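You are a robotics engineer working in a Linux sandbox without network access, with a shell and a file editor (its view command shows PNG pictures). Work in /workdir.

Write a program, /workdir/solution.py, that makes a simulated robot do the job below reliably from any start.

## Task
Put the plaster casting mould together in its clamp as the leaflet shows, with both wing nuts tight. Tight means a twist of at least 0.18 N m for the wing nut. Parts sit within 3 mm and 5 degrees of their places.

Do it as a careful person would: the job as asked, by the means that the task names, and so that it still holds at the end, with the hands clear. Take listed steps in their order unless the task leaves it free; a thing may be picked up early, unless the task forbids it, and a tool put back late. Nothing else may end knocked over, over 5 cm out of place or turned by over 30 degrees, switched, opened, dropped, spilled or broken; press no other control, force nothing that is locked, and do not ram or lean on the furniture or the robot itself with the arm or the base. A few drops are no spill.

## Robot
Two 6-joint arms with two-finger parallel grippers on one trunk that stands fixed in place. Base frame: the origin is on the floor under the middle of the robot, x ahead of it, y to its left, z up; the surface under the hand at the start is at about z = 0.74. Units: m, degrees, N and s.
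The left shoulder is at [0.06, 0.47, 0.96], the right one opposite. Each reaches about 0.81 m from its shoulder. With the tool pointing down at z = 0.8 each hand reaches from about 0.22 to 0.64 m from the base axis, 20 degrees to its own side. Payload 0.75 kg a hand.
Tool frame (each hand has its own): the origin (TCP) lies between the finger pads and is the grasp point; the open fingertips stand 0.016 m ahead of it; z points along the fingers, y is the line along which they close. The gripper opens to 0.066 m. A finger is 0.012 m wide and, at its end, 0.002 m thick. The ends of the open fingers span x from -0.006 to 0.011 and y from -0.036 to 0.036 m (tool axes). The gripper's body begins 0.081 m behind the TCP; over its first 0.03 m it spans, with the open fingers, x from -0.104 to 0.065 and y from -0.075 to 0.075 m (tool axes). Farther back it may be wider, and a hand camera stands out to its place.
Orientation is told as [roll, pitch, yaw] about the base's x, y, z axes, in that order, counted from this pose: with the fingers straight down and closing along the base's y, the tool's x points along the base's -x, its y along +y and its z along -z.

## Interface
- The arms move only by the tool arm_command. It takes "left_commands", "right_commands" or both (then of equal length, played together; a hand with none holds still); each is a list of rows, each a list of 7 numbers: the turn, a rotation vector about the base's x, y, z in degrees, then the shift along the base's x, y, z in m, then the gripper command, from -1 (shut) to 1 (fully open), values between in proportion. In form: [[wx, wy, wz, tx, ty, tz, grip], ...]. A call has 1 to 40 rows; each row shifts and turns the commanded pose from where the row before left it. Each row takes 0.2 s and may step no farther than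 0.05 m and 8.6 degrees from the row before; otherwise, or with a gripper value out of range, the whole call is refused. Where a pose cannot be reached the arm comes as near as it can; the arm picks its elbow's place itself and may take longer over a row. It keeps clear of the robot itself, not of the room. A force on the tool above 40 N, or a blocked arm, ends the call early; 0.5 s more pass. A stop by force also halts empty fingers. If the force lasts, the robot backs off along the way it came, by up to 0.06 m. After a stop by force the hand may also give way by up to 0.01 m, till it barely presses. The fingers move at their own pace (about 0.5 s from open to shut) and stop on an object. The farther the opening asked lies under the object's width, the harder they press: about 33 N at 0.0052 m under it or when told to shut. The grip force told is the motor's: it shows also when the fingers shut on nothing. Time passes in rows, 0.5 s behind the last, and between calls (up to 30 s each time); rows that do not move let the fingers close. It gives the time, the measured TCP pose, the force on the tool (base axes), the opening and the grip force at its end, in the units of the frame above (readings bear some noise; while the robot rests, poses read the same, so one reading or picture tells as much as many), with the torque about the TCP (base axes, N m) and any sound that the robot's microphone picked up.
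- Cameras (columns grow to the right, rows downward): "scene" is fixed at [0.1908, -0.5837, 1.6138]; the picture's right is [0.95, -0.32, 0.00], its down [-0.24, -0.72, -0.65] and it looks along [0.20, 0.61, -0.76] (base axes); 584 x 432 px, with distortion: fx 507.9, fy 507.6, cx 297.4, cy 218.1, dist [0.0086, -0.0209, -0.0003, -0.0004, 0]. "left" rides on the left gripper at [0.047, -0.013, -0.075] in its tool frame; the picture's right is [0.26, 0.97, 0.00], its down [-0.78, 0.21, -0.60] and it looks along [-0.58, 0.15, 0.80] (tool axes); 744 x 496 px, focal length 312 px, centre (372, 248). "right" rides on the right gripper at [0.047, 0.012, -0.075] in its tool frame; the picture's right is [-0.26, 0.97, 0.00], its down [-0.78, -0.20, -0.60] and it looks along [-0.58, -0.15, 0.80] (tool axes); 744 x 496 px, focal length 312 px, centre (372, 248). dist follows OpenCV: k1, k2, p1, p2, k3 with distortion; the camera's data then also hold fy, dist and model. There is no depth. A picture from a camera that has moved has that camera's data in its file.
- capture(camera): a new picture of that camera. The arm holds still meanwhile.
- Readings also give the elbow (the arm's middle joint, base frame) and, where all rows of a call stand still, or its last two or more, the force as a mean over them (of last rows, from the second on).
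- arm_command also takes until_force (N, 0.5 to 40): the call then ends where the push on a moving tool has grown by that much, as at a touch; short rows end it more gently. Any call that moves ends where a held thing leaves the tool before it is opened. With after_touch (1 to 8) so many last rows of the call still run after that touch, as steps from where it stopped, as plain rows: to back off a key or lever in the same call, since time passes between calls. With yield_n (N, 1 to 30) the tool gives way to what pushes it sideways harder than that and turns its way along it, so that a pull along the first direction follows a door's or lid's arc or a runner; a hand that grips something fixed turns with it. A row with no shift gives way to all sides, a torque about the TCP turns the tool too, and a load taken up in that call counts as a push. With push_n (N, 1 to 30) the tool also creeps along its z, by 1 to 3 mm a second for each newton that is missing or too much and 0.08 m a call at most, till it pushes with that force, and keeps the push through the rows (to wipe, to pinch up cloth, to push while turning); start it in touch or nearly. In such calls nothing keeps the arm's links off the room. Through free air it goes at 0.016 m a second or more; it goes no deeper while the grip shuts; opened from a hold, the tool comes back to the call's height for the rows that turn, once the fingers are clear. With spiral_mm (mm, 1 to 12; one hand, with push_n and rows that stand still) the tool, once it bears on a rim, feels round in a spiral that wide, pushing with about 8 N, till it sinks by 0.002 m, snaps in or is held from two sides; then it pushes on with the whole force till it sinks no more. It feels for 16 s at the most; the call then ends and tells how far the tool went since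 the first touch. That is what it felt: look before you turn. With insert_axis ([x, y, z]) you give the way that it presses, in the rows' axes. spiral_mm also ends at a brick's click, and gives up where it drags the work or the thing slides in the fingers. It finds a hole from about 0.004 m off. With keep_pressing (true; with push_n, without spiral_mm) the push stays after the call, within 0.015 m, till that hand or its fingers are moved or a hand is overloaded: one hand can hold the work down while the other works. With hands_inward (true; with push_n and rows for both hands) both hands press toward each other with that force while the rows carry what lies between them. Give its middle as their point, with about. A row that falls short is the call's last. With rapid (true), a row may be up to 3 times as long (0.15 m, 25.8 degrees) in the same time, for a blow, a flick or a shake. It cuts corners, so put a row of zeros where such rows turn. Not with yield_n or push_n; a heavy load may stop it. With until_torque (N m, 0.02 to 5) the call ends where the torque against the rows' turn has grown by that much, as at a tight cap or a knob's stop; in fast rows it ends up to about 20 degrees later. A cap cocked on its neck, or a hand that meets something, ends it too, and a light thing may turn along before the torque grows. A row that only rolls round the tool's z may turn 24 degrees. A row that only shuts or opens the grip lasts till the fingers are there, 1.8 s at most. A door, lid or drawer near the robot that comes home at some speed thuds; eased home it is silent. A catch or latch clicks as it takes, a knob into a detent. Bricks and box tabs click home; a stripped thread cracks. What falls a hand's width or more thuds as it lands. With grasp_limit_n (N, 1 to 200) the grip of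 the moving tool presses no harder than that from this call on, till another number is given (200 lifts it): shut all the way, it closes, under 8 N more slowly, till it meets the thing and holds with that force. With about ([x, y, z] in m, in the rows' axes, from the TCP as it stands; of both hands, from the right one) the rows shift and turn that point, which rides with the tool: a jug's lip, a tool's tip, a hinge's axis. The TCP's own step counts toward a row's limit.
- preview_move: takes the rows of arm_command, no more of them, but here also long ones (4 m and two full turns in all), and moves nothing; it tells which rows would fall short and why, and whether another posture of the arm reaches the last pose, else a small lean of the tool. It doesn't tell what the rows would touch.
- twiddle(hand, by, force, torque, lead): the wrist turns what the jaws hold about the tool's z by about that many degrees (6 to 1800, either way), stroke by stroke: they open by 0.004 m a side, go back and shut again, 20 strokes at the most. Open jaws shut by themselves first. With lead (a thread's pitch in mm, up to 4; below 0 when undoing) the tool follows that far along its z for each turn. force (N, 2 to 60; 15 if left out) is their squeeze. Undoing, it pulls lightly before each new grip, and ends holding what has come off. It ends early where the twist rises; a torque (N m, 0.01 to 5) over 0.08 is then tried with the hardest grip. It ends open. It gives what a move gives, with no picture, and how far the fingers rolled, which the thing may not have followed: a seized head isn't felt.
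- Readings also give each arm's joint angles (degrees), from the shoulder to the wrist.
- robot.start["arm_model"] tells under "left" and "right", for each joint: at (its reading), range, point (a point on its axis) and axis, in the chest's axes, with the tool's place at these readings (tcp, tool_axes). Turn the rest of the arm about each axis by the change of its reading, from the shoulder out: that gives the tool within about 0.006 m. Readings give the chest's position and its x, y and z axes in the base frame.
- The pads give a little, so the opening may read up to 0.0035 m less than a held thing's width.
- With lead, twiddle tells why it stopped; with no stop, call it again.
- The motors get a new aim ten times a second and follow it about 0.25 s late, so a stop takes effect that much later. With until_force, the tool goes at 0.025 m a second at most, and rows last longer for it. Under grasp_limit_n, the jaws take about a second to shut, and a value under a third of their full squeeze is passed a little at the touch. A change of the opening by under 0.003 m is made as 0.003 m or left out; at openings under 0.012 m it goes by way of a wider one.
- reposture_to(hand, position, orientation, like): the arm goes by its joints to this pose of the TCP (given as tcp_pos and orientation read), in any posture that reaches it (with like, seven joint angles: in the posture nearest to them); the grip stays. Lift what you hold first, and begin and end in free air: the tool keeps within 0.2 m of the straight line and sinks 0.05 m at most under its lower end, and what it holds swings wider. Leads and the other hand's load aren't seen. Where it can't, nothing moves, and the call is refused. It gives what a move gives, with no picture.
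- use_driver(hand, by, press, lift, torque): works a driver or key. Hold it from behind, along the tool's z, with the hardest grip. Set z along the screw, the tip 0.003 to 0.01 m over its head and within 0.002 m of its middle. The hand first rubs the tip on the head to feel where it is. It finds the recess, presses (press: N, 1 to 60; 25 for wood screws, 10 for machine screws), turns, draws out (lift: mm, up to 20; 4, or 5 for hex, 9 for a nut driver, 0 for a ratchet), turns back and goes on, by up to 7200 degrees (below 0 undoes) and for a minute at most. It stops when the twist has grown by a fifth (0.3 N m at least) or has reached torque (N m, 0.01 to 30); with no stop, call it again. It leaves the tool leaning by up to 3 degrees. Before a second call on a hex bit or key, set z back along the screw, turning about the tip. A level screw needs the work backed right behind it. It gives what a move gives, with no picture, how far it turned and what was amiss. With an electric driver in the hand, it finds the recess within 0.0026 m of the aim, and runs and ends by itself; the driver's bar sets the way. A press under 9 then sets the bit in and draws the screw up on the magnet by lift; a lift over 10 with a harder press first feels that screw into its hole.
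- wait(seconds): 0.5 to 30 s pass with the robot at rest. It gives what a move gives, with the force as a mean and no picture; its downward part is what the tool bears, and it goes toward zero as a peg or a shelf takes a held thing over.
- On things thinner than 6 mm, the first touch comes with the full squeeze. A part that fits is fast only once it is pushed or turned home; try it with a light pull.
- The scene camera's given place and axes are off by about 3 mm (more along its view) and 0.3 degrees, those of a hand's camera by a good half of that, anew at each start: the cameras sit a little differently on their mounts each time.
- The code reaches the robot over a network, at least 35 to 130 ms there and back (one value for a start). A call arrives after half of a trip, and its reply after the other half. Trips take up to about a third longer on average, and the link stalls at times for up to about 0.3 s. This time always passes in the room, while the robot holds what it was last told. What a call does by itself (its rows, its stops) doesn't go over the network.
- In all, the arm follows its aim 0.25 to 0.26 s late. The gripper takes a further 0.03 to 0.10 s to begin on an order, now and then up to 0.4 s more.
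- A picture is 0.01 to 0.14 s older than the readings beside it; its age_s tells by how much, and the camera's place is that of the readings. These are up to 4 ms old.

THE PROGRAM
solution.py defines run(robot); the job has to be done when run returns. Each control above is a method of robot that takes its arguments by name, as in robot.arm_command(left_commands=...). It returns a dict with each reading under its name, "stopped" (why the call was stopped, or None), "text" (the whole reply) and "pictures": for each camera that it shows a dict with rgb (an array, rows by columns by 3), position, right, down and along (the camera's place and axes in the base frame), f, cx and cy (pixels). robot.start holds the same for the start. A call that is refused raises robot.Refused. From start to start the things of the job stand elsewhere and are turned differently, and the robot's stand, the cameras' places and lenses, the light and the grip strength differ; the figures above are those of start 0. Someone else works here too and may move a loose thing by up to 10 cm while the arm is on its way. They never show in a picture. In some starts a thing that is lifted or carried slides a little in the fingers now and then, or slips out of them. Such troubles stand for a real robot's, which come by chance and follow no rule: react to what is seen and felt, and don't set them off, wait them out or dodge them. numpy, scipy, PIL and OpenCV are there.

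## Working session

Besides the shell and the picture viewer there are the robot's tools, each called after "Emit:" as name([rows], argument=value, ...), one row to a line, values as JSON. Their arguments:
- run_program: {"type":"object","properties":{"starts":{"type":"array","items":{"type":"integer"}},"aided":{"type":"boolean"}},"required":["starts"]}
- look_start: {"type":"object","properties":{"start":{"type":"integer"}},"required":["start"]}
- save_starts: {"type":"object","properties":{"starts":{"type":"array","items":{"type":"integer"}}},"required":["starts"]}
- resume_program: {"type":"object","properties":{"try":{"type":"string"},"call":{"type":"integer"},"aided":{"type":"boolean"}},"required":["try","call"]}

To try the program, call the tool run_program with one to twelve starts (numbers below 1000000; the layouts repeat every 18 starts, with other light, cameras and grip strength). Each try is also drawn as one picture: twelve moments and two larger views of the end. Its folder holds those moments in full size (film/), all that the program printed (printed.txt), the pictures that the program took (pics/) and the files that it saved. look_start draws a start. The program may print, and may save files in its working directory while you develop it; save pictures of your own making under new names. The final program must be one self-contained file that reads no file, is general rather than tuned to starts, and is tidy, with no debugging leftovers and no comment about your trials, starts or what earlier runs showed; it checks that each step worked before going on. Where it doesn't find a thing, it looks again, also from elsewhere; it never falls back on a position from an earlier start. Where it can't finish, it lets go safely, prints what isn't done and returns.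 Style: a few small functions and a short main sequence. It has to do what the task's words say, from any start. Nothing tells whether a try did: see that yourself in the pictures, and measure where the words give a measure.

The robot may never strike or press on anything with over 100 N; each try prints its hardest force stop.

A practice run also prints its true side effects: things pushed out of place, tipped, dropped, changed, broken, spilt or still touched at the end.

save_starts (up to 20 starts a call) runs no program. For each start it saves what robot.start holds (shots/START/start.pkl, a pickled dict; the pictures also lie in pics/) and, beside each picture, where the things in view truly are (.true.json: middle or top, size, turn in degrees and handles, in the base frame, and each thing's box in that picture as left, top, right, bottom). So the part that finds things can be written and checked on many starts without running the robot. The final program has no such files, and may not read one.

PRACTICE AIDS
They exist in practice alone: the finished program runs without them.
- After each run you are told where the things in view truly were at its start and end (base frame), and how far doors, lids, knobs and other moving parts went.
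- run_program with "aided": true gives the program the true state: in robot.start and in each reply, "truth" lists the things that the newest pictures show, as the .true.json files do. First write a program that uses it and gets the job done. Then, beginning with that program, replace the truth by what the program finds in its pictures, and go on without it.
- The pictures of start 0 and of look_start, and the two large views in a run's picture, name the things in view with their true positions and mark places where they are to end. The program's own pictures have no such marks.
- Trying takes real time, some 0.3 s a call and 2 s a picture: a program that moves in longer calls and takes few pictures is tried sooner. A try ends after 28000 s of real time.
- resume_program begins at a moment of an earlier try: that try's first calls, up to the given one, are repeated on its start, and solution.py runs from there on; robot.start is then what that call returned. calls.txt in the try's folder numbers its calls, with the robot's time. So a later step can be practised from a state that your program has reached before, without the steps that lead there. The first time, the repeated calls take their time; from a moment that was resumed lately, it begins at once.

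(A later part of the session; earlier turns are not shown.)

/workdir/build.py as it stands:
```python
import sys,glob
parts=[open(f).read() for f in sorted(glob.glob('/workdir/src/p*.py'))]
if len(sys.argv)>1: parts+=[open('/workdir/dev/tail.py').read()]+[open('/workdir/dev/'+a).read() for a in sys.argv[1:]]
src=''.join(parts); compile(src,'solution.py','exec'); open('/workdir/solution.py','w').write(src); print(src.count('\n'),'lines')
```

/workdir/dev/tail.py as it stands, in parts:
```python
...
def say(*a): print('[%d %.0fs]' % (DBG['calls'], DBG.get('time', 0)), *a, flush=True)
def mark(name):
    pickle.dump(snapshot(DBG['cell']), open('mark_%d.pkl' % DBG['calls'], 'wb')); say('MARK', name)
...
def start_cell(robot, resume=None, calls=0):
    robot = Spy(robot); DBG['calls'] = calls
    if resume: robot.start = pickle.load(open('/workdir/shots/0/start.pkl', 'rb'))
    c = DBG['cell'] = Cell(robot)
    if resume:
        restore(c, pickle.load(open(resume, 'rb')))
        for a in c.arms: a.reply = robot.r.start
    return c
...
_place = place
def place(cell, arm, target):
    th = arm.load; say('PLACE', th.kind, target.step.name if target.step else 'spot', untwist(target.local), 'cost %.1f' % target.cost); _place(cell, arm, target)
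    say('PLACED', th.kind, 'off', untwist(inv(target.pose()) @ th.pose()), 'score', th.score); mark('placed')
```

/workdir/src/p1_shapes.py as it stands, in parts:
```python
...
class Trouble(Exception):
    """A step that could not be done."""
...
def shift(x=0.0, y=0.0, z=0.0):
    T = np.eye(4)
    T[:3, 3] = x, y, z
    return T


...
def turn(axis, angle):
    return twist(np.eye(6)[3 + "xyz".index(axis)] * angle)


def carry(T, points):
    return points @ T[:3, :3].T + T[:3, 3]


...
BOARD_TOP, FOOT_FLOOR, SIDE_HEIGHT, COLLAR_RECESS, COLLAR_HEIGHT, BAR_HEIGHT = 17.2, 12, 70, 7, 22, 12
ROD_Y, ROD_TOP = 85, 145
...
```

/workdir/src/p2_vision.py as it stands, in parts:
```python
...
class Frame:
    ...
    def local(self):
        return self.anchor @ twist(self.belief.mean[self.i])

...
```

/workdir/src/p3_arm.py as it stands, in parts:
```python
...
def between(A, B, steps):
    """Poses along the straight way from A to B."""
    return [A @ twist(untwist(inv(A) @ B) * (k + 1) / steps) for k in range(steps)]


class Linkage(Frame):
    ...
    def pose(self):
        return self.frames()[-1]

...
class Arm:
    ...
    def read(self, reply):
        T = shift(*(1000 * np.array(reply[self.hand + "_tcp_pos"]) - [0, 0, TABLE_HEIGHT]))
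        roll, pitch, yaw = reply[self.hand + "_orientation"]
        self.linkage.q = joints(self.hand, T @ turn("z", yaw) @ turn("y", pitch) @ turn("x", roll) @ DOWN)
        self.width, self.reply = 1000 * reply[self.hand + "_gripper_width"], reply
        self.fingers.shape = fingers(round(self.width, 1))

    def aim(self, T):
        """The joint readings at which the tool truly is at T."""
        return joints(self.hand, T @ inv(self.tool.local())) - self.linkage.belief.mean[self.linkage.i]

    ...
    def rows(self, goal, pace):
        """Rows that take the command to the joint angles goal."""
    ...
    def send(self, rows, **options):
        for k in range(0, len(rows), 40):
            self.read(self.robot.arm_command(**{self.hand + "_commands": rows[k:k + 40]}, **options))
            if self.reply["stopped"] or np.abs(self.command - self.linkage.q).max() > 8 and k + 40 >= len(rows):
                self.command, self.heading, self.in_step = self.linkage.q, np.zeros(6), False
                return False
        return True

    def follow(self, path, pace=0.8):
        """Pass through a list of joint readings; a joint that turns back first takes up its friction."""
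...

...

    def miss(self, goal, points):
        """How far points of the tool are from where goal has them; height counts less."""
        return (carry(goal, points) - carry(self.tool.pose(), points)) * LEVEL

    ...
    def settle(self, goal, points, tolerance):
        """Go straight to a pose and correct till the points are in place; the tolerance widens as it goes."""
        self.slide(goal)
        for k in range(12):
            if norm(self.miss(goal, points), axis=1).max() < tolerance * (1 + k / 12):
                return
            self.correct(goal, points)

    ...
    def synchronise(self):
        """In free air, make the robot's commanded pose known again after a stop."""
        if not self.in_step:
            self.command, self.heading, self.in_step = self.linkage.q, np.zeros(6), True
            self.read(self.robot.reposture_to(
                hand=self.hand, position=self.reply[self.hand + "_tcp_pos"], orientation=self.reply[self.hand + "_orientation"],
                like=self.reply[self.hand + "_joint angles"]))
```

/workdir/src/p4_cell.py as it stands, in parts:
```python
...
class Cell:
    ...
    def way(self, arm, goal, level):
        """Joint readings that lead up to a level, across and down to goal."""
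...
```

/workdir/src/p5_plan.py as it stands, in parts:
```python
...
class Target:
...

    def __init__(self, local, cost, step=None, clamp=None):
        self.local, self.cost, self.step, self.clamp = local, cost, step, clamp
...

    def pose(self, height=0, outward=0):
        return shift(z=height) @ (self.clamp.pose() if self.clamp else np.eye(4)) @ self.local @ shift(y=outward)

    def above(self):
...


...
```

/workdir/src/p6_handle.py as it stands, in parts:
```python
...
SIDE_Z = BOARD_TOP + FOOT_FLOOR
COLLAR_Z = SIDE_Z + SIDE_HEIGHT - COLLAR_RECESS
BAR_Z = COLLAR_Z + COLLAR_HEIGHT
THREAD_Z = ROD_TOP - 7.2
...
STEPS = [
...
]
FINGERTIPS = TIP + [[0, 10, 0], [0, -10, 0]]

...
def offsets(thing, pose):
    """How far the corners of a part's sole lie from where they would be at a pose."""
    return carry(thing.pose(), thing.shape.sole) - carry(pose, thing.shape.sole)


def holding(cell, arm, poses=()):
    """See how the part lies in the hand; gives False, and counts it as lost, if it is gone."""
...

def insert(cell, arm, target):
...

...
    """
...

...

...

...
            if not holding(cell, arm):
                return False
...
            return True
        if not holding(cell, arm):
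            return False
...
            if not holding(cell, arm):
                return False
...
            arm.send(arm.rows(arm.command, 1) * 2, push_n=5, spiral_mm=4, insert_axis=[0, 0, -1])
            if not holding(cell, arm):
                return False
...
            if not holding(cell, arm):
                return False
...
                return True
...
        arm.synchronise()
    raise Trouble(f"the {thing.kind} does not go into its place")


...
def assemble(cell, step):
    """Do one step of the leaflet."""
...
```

View /tmp/a.png

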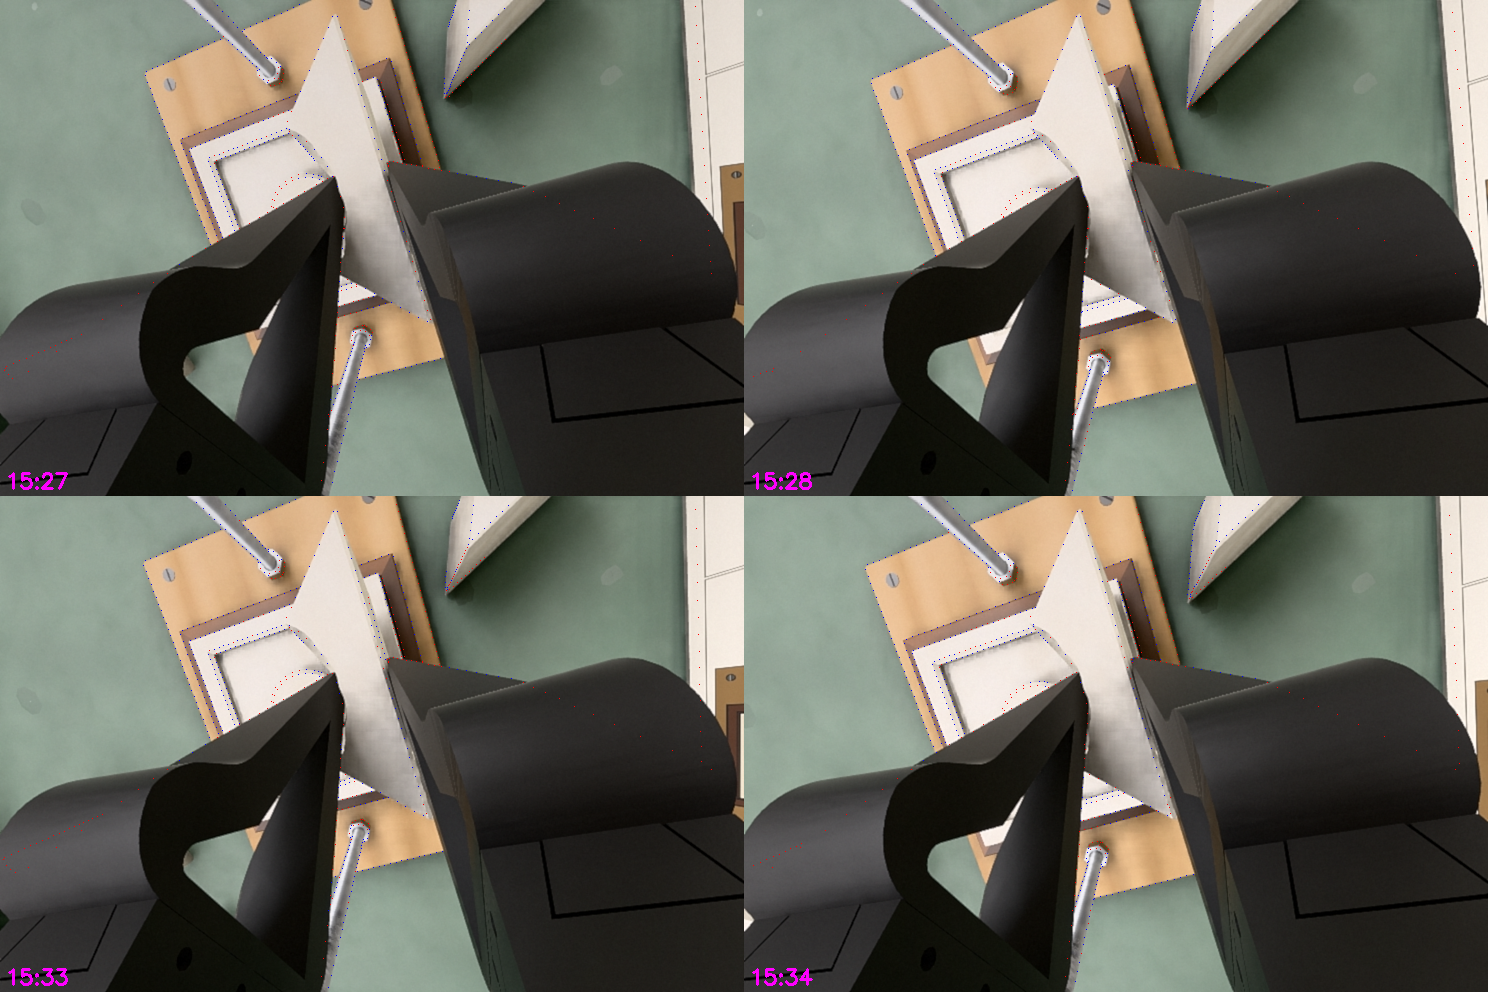

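```bash
cd /workdir; python - <<'E'
import re
p='src/p5_plan.py'; s=open(p).read()
s=s.replace('''    """Where a part may go, with the cost of going there. It waits above, comes down to entry, and is then put in."""''','''    """Where a part may go, the cost of going there, and how high above it a part that misses would land."""''')
s=s.replace('''        self.entry, self.outward = (step.entry, step.outward) if step else (6, 0)''','''        self.rim, self.outward = (step.rim, step.outward) if step else (0, 0)''')
s=s.replace('''        return self.pose(self.entry + 10, self.outward)''','''        return self.pose(self.rim + 16, 2 * self.outward)''')
open(p,'w').write(s)
p='src/p6_handle.py'; s=open(p).read()
a=s.index('Step = namedtuple'); b=s.index('FINGERTIPS =')
s=s[:a]+'''Step = namedtuple("Step", "name kind pose rim outward leans", defaults=(0, (0,)))
STEPS = [
    Step("foot", "foot", shift(z=BOARD_TOP), 6),
    Step("back side", "side", shift(z=SIDE_Z) @ turn("z", -90), 7, 5, leans=(0, 3, 6, 9)),
    Step("left side", "side", shift(z=SIDE_Z), 7, 5),
    Step("right side", "side", shift(z=SIDE_Z) @ turn("z", 180), 7, 5),
    Step("front side", "side", shift(z=SIDE_Z) @ turn("z", 90), 7, 6),
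    Step("collar", "collar", shift(z=COLLAR_Z), COLLAR_RECESS),
    Step("bar", "bar", shift(z=BAR_Z), ROD_TOP - BAR_Z),
    Step("left wing nut", "nut", shift(0, ROD_Y, THREAD_Z), ROD_TOP - THREAD_Z),
    Step("right wing nut", "nut", shift(0, -ROD_Y, THREAD_Z), ROD_TOP - THREAD_Z),
]
'''+s[b:]
a=s.index('def insert('); b=s.index('def place(')
s=s[:a]+'''def insert(cell, arm, target):
    """Bring the held part down into its place; gives False if it is lost on the way.

    A side lands on the foot's rim and is drawn in against the boss, which centres it.
    """
    thing, rim, outward = arm.load, target.rim, target.outward

    def tool(height, outward=0):
        return target.pose(height, outward) @ inv(thing.local())

    def height():
        return offsets(thing, target.pose())[:, 2].mean()

    for attempt in range(8):
        for lift, tolerance in ((9, 2.5), (5, 1.1 if target.step and not outward else 2)):
            if not holding(cell, arm):
                return False
            arm.settle(tool(rim + lift, outward), carry(thing.local(), thing.shape.sole), tolerance)
        arm.slide(tool(rim - 1, outward), tool(rim - 2, -outward / 2), tool(rim - 5, -outward / 2))
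        if not target.step:
            return True
        if not holding(cell, arm):
            return False
        if height() > rim - 2.5:
            arm.slide(shift(z=-3) @ tool(height()))
            if not holding(cell, arm):
                return False
        if height() > rim - 2.5 and thing.kind in ("bar", "nut"):
            arm.send(arm.rows(arm.command, 1) * 2, push_n=5, spiral_mm=4, insert_axis=[0, 0, -1])
            if not holding(cell, arm):
                return False
        if height() < rim - 2.5:
            arm.slide(tool(-5))
            if not holding(cell, arm):
                return False
            if height() < 3:
                return True
        arm.slide(shift(z=rim + 16 - height()) @ arm.tool.pose())
        arm.synchronise()
    raise Trouble(f"the {thing.kind} does not go into its place")


'''+s[b:]
open(p,'w').write(s)
p='src/p3_arm.py'; s=open(p).read()
a=s.index('    def slide('); b=s.index('    def miss(')
s=s[:a]+'''    def slide(self, *goals):
        """Go straight from pose to pose; a push that the hand exerts is kept."""
        poses = [self.tool.pose(), *goals]
        return self.follow([self.aim(T) for A, B in zip(poses, goals) for T in between(A, B, int(1 + norm((B - A)[:3, 3]) // 8))])

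'''+s[b:]
open(p,'w').write(s)
E
cat > dev/e8.py <<'E'
def run(robot):
    c=start_cell(robot,'/workdir/runs/015_start0/mark_63.pkl',63)
    try:
        for step in STEPS: assemble(c,step)
    except Trouble as t: say('TROUBLE',t)
    mark('end')
E
sed -i "s/next(x for x in STEPS if x.name == v\[1\])/next(x for x in STEPS if v[1].startswith(x.name))/" dev/tail.py
python build.py e8.py; ls runs/015_start0/mark*
```

```text
1285 lines
runs/015_start0/mark_131.pkl
runs/015_start0/mark_20.pkl
runs/015_start0/mark_43.pkl
runs/015_start0/mark_63.pkl
```

Emit:
resume_program(try="015_start0", call=63, aided=true)

```text
start 0: the program ran to its end; ended at 524 s after 346 calls; force stops 0; side effects: mould collar is still touched; picture: runs/016_start0/film.png
truly, at the start (base frame, m): mould foot middle [0.335, 0.266, 0.754], turned 130.0 degrees; mould side middle [0.441, -0.287, 0.775], turned 176.0 degrees; mould side middle [0.316, -0.048, 0.775], turned -31.0 degrees; mould side middle [0.613, 0.074, 0.775], turned 25.0 degrees; mould side middle [0.619, -0.157, 0.775], turned -78.0 degrees; pouring collar middle [0.369, 0.452, 0.751], turned 80.0 degrees; clamp bar middle [0.518, 0.3, 0.746], turned 78.0 degrees; wing nut middle [0.555, -0.333, 0.75], turned -33.0 degrees; wing nut middle [0.357, -0.148, 0.75], turned 101.0 degrees
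truly, at the end (base frame, m): mould foot middle [0.486, 0.001, 0.772], turned 180.0 degrees; mould side middle [0.514, 0.002, 0.809], turned 89.0 degrees; mould side middle [0.486, 0.05, 0.809], turned 180.0 degrees; mould side middle [0.455, 0.0, 0.807], turned -90.0 degrees; mould side middle [0.485, -0.031, 0.807], turned 0.0 degrees; pouring collar middle [0.483, 0.007, 0.855], turned -92.0 degrees; clamp bar middle [0.518, 0.3, 0.746], turned 78.0 degrees; wing nut middle [0.555, -0.333, 0.75], turned -33.0 degrees; wing nut middle [0.357, -0.148, 0.75], turned 101.0 degrees; leaflet middle [0.806, -0.007, 0.873], turned -97.0 degrees
  held w 24.3 [ 5.5 42.1 31.1  2.9 24.8 -2.6] vs clamp [ -0.3   2.5 105.8  -0.1   0.5 -90.1]
[378 498s]   settle 3 calls miss [-0.1 -0.6 -0.3] max 0.9 q [ 45.  41.  67.  19.  53. -56.]
[380 500s] look 103 left cl64 le74 nu100 jump [-0.5 -0.5  0.4  0.  -0.   0. ] 0.6s
[380 500s]   held w 24.3 [ 5.5 42.1 31.1  2.9 24.8 -2.6] vs clamp [ -0.3   0.5 102.3  -0.3  -0.7 -90.1]
[382 501s] look 104 left cl58 le74 nu100 jump [-0.8  0.3 -1.1  0.1  0.1  0.3] 0.5s
[382 501s]   held w 24.3 [ 5.5 42.1 31.1  2.9 24.8 -2.6] vs clamp [ -0.8  -0.  102.3  -0.1  -0.8 -90.3]
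[384 503s] look 105 left cl77 le74 jump [-1.  -0.1 -0.3  0.1  0.1  0.2] 0.5s
[384 503s]   held w 24.3 [ 5.5 42.1 31.1  2.9 24.8 -2.6] vs clamp [ -1.5   1.5 106.1   0.2   0.3 -90.4]
[385 504s]   settle 1 calls miss [-0.3 -0.4  1.5] max 0.9 q [ 46.  41.  66.  18.  54. -55.]
[386 504s] look 106 left cl57 le74 nu100 jump [-1.1  0.1 -0.1  0.   0.1  0.2] 0.5s
[386 504s]   held w 24.3 [ 5.5 42.1 31.1  2.9 24.8 -2.6] vs clamp [ -0.3   1.8 107.    0.2   0.2 -90. ]
[391 509s]   settle 5 calls miss [ 0.3 -0.3  1. ] max 0.6 q [ 46.  41.  67.  18.  53. -56.]
[393 510s] look 107 left cl55 le74 nu100 jump [-0.4 -0.  -0.1  0.1  0.1  0.1] 0.6s
[393 510s]   held w 24.3 [ 5.5 42.1 31.1  2.9 24.8 -2.6] vs clamp [  2.    0.5 102.9   0.2  -1.  -89.8]
[395 512s] look 108 left cl57 le74 nu100 jump [-0.8 -0.  -0.2  0.1  0.1  0.2] 0.6s
[395 512s]   held w 24.3 [ 5.5 42.1 31.1  2.9 24.8 -2.6] vs clamp [  1.9   0.8 103.   -0.1  -0.9 -89.9]
[397 514s] look 109 left cl80 le74 nu89 jump [-1.  -0.2 -0.5  0.1  0.1  0.2] 0.5s
[397 514s]   held w 24.3 [ 5.5 42.1 31.1  2.9 24.8 -2.6] vs clamp [ -1.8   4.6 103.7   0.    1.  -90.2]
[398 515s]   settle 1 calls miss [-0.5 -1.6  1.1] max 1.8 q [ 45.  41.  66.  18.  55. -56.]
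[399 515s] look 110 left cl55 le74 co73 nu100 jump [-0.8 -0.2 -0.1  0.1  0.1  0.2] 0.6s
[399 515s]   held w 24.3 [ 6.2 42.2 30.6  2.5 25.1 -2.5] vs clamp [  0.2   4.1 107.1   0.7   0.5 -90. ]
[404 519s]   settle 5 calls miss [0.4 0.6 1.3] max 1.1 q [ 46.  41.  67.  18.  53. -56.]
[406 520s] look 111 left cl59 le74 nu100 jump [-0.7 -0.4  0.6  0.   0.   0.1] 0.6s
[406 520s]   held w 24.3 [ 6.2 42.2 30.6  2.5 25.1 -2.5] vs clamp [ -0.3  -1.6  99.9   0.3  -0.7 -90.2]
[408 522s] look 112 left cl60 le74 co38 nu100 jump [-0.8  0.1 -0.8  0.1  0.1  0.3] 0.5s
[408 522s]   held w 24.3 [ 6.2 42.2 30.6  2.5 25.1 -2.5] vs clamp [ -0.6  -1.9  99.6  -0.1  -0.8 -90. ]
[409 524s] TROUBLE the collar does not go into its place
[409 524s] MARK end
```

```bash
cd /workdir; cat runs/016_start0/printed.txt | grep -v "settle" | cut -c1-170 | awk '/look/{l=$0; sub(/jump.*/,"",l); if(p) print p; p=l; next} /held/{sub(/.*vs clamp/,"",$0); print p,$0; p=""; next} {if(p) print p; p=""; print}' | head -130
```

```text
[63 0s] PLAN side at [ 432.3 -198.3   35. ] right t30 s0 l0 w15 cost 3.3 seat margin 5 0.8s
[65 121s] look 1 right cl71 le74 si92 si100 nu81 
[68 124s] look 2 right le74 si97 si99 nu80 
[72 128s] look 3 right le74 si91 si99 nu78   [ -37.8 -229.2   18.8   -2.7    3.4   34.3]
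[72 128s] PICK True w 16.3 in hand [-3.1  0.3  3.6  3.6  3.2 -3.1] score 0.9064292
[72 128s] PLACE side back side [  0.8  -0.5  29.2   0.    0.  -90. ] cost 0.0
[75 141s] look 4 right cl84 le74 fo55 si78 si77   [ 52.7  28.4  69.9  10.9  -0.8 -93.2]
[77 144s] look 5 right cl81 le74 fo51 si77 si55   [  4.6   0.4  41.6   0.3   0.2 -90.6]
[81 147s] look 6 right cl78 le74 fo57 si83 si?48   [  7.8   1.2  36.2   2.9  -0.2 -90.7]
[83 150s] look 7 right cl81 le74 fo45 si80 si?   [ -0.7  -1.2  34.    0.7   0.1 -89.6]
[85 152s] look 8 right cl74 le74 fo34 si73 si?   [ -1.3  -1.3  44.    1.3   0.2 -89.6]
[88 155s] look 9 right cl74 le74 fo46 si77 si?   [ 10.1  -0.1  43.5   0.7   0.3 -90. ]
[92 158s] look 10 right cl72 le74 fo48 si?   [  7.5  -1.   36.3  -0.   -1.8 -90.4]
[94 160s] look 11 right cl75 le74 fo43 si?   [ -2.4  -1.6  30.9  -0.7  -0.4 -89.9]
[96 161s] look 12 right cl76 le74 fo23 si?   [ -0.9   0.9  29.9   0.3  -0.1 -89.6]
[99 165s] look 13 right cl84 le74 fo43 si? 
[99 165s] PLACED side off [-1.8 -2.7  0.   0.  -0.   0.1] score None
[99 165s] MARK placed
[99 165s] PLAN side at [314.  -46.4  35. ] right t40 s0 l0 w15 cost 3.5 seat margin 5 0.3s
[101 169s] look 14 right cl71 le74 si? si99 nu77 
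[104 172s] look 15 right le74 si? si98 nu84 
[110 178s] look 16 right le74 si? si90   [-149.5  -22.4   22.3    0.1   -1.6  141.6]
[110 178s] PICK True w 18.2 in hand [-0.1 -2.  -1.1 -5.9  0.1  5.1] score 0.90395
[110 178s] PLACE side left side [ 0.7 -0.8 29.2  0.   0.   0. ] cost 0.0
[114 197s] look 17 right cl68 le74 fo63 ba75 si100 si? si57   [-1.9 10.  57.2  0.5  0.4 -0.5]
[118 200s] look 18 right cl69 le74 fo90 ba69 si100 si?   [ 2.3  0.8 42.7  0.  -0.2 -0.1]
[121 203s] look 19 right cl77 le74 fo87 ba52 si? si44   [ 1.8 -0.8 30.8 -0.1 -0.3  0.4]
[123 205s] look 20 right cl78 le74 fo84 ba52 si?   [ 1.9 -0.8 30.6  0.1 -0.4  0.2]
[126 209s] look 21 right cl79 le74 fo72 ba74 si? si37 
[126 209s] PLACED side off [ 0.4  1.6  0.   0.   0.  -0.2] score 0.38002455
[126 209s] MARK placed
[126 209s] PLAN side at [ 618.8 -155.8   35. ] right t25 s0 l5 w15 cost 7.3 SPOT margin 5 0.9s
[129 226s] look 22 right cl74 le74 si99 si? nu96 
[131 228s] look 23 right cl75 le74 si98 si? nu85 
[136 233s] look 24 right cl66 le74 si97 si?   [ 169.9 -153.3   21.3   -2.7   -3.    97.9]
[136 233s] PICK True w 16.3 in hand [-1.2 -1.9 -0.4 -5.1 -0.5  2.5] score 0.97402596
[136 233s] PLACE side spot [ 524.9 -373.8    0.    -0.    -0.  -150. ] cost 3.2
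[139 244s] look 25 right le74 si96 si?   [  38.4 -375.5   24.7    1.2    0.4 -149.5]
[142 246s] look 26 right le74 si96 si?   [  40.2 -375.9    7.9    0.1   -0.  -150.3]
[148 252s] look 27 right le74 si96 si? 
[148 252s] PLACED side off [ 1.1 -0.6 -0.   0.   0.   0. ] score 0.95714235
[148 252s] MARK placed
[148 252s] PLAN side at [ 538.7 -400.    35. ] right t-15 s0 l0 w15 cost 0.7 seat margin 5 0.1s
[150 256s] look 28 right le74 si100 si? nu87 
[152 258s] look 29 right le74 si98 si? nu97 
[158 264s] look 30 right le74 si99 si? nu88   [  36.5 -374.8   21.4    0.3   -0.2 -150. ]
[158 264s] PICK True w 16.0 in hand [1.4 0.1 0.3 0.3 0.3 0. ] score 0.9904912
[158 264s] PLACE side right side [ -0.5  -0.5  29.2   0.    0.  180. ] cost 0.0
[160 271s] look 31 right cl81 le74 si78 si? si61 nu91   [   1.3   -6.6   59.7    0.2    0.8 -180. ]
[163 274s] look 32 right cl76 le74 si80 si? nu91   [ -0.5  -5.8  42.7   0.2   0.3 180. ]
[166 276s] look 33 right cl82 le74 si79 si? nu89   [  -0.7    0.3   35.3   -0.1   -1.1 -179.9]
[168 278s] look 34 right cl83 le74 si78 si? nu91   [   0.1    1.8   32.6    0.3   -0.3 -180. ]
[170 279s] look 35 right cl82 le74 si83 si? nu94   [   0.1    1.8   32.9    0.5    0.5 -179.9]
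[172 281s] look 36 right cl80 le74 si81 si? nu91   [ -2.8  -1.5  36.6   1.    0.6 179.7]
[174 282s] look 37 right cl72 le74 si81 si? nu88   [ -1.6  -3.1  44.3   1.2  -0.8 179.5]
[177 285s] look 38 right cl76 le74 si80 si? nu94   [   2.4   -3.3   38.5   -0.8   -1.3 -179.8]
[179 286s] look 39 right cl81 le74 si69 si? nu90   [   2.1   -2.7   39.2   -1.1   -1.1 -179.9]
[181 288s] look 40 right cl76 le74 si73 si? nu91   [ -6.3  -1.9  38.4   3.5   2.7 179.9]
[184 290s] look 41 right cl78 le74 si73 si? si63 nu88   [  -0.5   -5.9   43.9    0.2    1.  -179.6]
[188 293s] look 42 right cl73 le74 si80 si? nu98   [   0.1    1.3   33.     1.7   -0.6 -179.8]
[190 295s] look 43 right cl70 le74 si66 si? nu94   [   1.5    3.4   33.6    1.8    1.  -179.2]
[192 296s] look 44 right cl79 le74 si73 si? nu92   [ -1.4   1.   39.1   1.9  -0.5 179.7]
[195 299s] look 45 right cl74 le74 si69 si? si58 nu89   [ -1.6  -3.7  47.6   2.3  -0.9 180. ]
[198 301s] look 46 right cl81 le74 si68 si? nu91   [   1.4   -4.6   36.8   -2.    -1.5 -179.6]
[200 302s] look 47 right cl77 le74 si79 si? nu96   [  -1.1    2.    32.5   -0.1   -0.3 -179.8]
[202 304s] look 48 right cl76 le74 si? nu94   [  0.9   2.4  31.9  -0.8  -0.5 180. ]
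[205 307s] look 49 right cl82 le74 si? nu90 
[205 307s] PLACED side off [-1.1 -3.6  0.   0.   0.   0. ] score None
[205 307s] MARK placed
[207 312s] look 50 scene cl77 le74 co97 ba87 si87 si97 si96 nu85 nu77  0.6s
[207 312s] PLAN side at [612.7  75.8  35. ] left t-20 s0 l-20 w15 cost 11.4 SPOT margin 5 1.7s
[209 320s] look 51 left le74 si94 
[212 322s] look 52 left le74 si94 
[218 328s] look 53 left le74 si7   [ 122.8   88.     4.4    5.9  -26.9 -151. ]
[218 328s] PICK True w 16.0 in hand [ 0.7  6.   0.4 19.5 -0.9 -7.7] score 0.90541166
[218 328s] PLACE side spot [350.3 -50.    0.    0.    0.   90. ] cost 3.0
[221 339s] look 54 left cl80 le74 si93   [-135.9  -55.2   28.9   -0.8   -0.1   89.1]
[223 341s] look 55 left cl74 le74 si97   [-134.3  -52.1    5.9    0.1   -0.    89.2]
[230 348s] look 56 left cl76 le74 si100 nu88 
[230 348s] PLACED side off [-0.8 -1.6  0.   0.   0.   0.4] score 1.0
[230 348s] MARK placed
[230 348s] PLAN side at [321.6 -51.   35. ] left t-15 s0 l0 w15 cost 0.5 seat margin 5 0.3s
[232 350s] look 57 left cl68 le74 si100 nu89 
[234 352s] look 58 left cl73 le74 si100 nu91 
[238 356s] look 59 left cl79 le74 si91   [-133.5  -51.2   16.9    0.1    0.    89.8]
[238 356s] PICK True w 16.0 in hand [ 1.6 -0.3  0.5  0.  -0.1  0.3] score 0.9055989
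[238 356s] PLACE side front side [-0.5 -0.5 29.2  0.   0.  90. ] cost 0.0
[240 360s] look 60 left cl82 le74 si100 nu77   [-9.1  2.7 60.1 -0.5 -0.3 90.7]
[242 361s] look 61 left cl80 le74 si52 nu90   [-8.9 -5.  39.3  2.  -3.6 93.8]
[248 366s] look 62 left cl88 le74 nu95   [-3.2 -4.6 35.2 -0.1 -0.2 89.9]
[250 368s] look 63 left cl86 le74   [-2.5 -5.7 34.8 -0.3  0.1 89.5]
[252 370s] look 64 left cl92 le74 fo88   [-4.6 -2.1 40.8  0.9  0.3 89.3]
[257 374s] look 65 left cl50 le74 fo41 si96 nu90   [-7.   2.7 44.3  0.  -0.1 90.3]
[260 377s] look 66 left cl78 le74   [-2.9 -6.6 33.  -0.   0.5 89.4]
[262 379s] look 67 left cl78 le74   [-0.8 -8.2 33.  -1.2  0.5 89.9]
[264 381s] look 68 left cl85 le74   [-2.4 -2.7 37.3  0.1 -0.  89.6]
[268 384s] look 69 left cl55 le74 si100   [-7.4  0.2 45.7 -0.1  0.  90.2]
[272 388s] look 70 left cl79 le74   [-2.1 -5.  35.  -0.2  0.2 89.5]
[274 390s] look 71 left cl79 le74   [-1.2 -6.  34.1 -0.7  0.2 89.7]
[276 392s] look 72 left cl87 le74 fo79 si100   [-0.6 -0.8 42.3  0.  -0.2 89.7]
[280 395s] look 73 left cl59 le74 si100 si56   [-9.2 -5.  46.3 -1.7  2.9 89.8]
[284 398s] look 74 left cl87 le74 nu87   [-2.7 -6.1 33.6 -0.1  0.3 89.9]
[286 400s] look 75 left cl80 le74 nu91   [-0.  -9.1 31.4 -1.2  0.5 90.1]
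[289 405s] look 76 left cl65 le74 fo78 nu82 
[289 405s] PLACED side off [-9.  -1.4  0.   0.   0.   0.1] score None
[289 405s] MARK placed
[289 405s] PLAN collar at [368.  451.7  11. ] left t-15 s0 l0 w24 cost 1.3 seat margin 5 0.3s
[292 418s] look 77 left le74 co84 
[294 419s] look 78 left le74 co70 
[300 425s] look 79 left le74 co81   [-114.8  449.4   21.5   -1.4   -1.1   81.1]
[300 425s] PICK True w 24.7 in hand [ 1.1  0.7  0.4  1.2 -0.1 -0.8] score 0.8132079
[300 425s] PLACE collar collar [  0.2   1.5  92.2  -0.   -0.  -90. ] cost 0.0
[303 437s] look 80 left cl88 le74 nu87   [ -4.5   0.5 113.3   0.3   1.  -90.7]
[306 439s] look 81 left cl93 le74 co79 nu86   [ -2.6  -0.8 107.2   2.8   2.6 -89.8]
[312 444s] look 82 left cl58 le74 nu79   [  0.1   1.1 102.8   0.2  -0.8 -89.9]
[314 446s] look 83 left cl55 le74 nu81   [  0.1   1.1 102.5   0.2  -0.5 -90. ]
[316 448s] look 84 left cl89 le74 co70 nu81   [ -2.4   4.  106.1   0.6   1.3 -90. ]
[319 450s] look 85 left cl61 le74 nu76   [ -0.3   3.5 103.5  -0.5   0.1 -89.9]
[326 456s] look 86 left cl55 le74 nu76   [ -0.2   0.7 100.2   0.2  -0.4 -90. ]
[328 457s] look 87 left cl53 le74 nu79   [  0.9  -0.5  99.4   0.1  -0.6 -90. ]
[330 459s] look 88 left cl91 le74 co80 nu71   [ -1.    2.9 105.7   0.3   1.6 -90.3]
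[333 461s] look 89 left cl66 le74 nu71   [ -0.3   2.9 109.3   0.8   1.  -89.6]
[339 466s] look 90 left cl56 le74 co83 nu71   [  0.8  -0.8  99.4   2.4   1.9 -89.2]
[341 467s] look 91 left cl62 le74 co79 nu61   [  0.8  -2.5  97.    1.6   0.6 -89.9]
[343 469s] look 92 left cl87 le74 co89 nu73   [ -1.9   0.8  98.8   0.2   1.6 -90.4]
[346 472s] look 93 left cl90 le74 nu100   [ -1.8   3.7 107.1   0.1   0.2 -89.8]
[354 478s] look 94 left cl59 le74 nu90   [  0.5  -2.  100.4  -0.4   0.1 -89.6]
[356 480s] look 95 left cl59 le74 nu60   [ -0.2  -1.6  96.6  -0.2  -0.2 -90.2]
[358 481s] look 96 left cl58 le74 nu100   [ -0.2  -2.1  96.1  -0.4  -0.9 -90. ]
[360 483s] look 97 left cl86 le74 nu77   [ -2.9   1.4 100.5   0.    0.4 -90.3]
```

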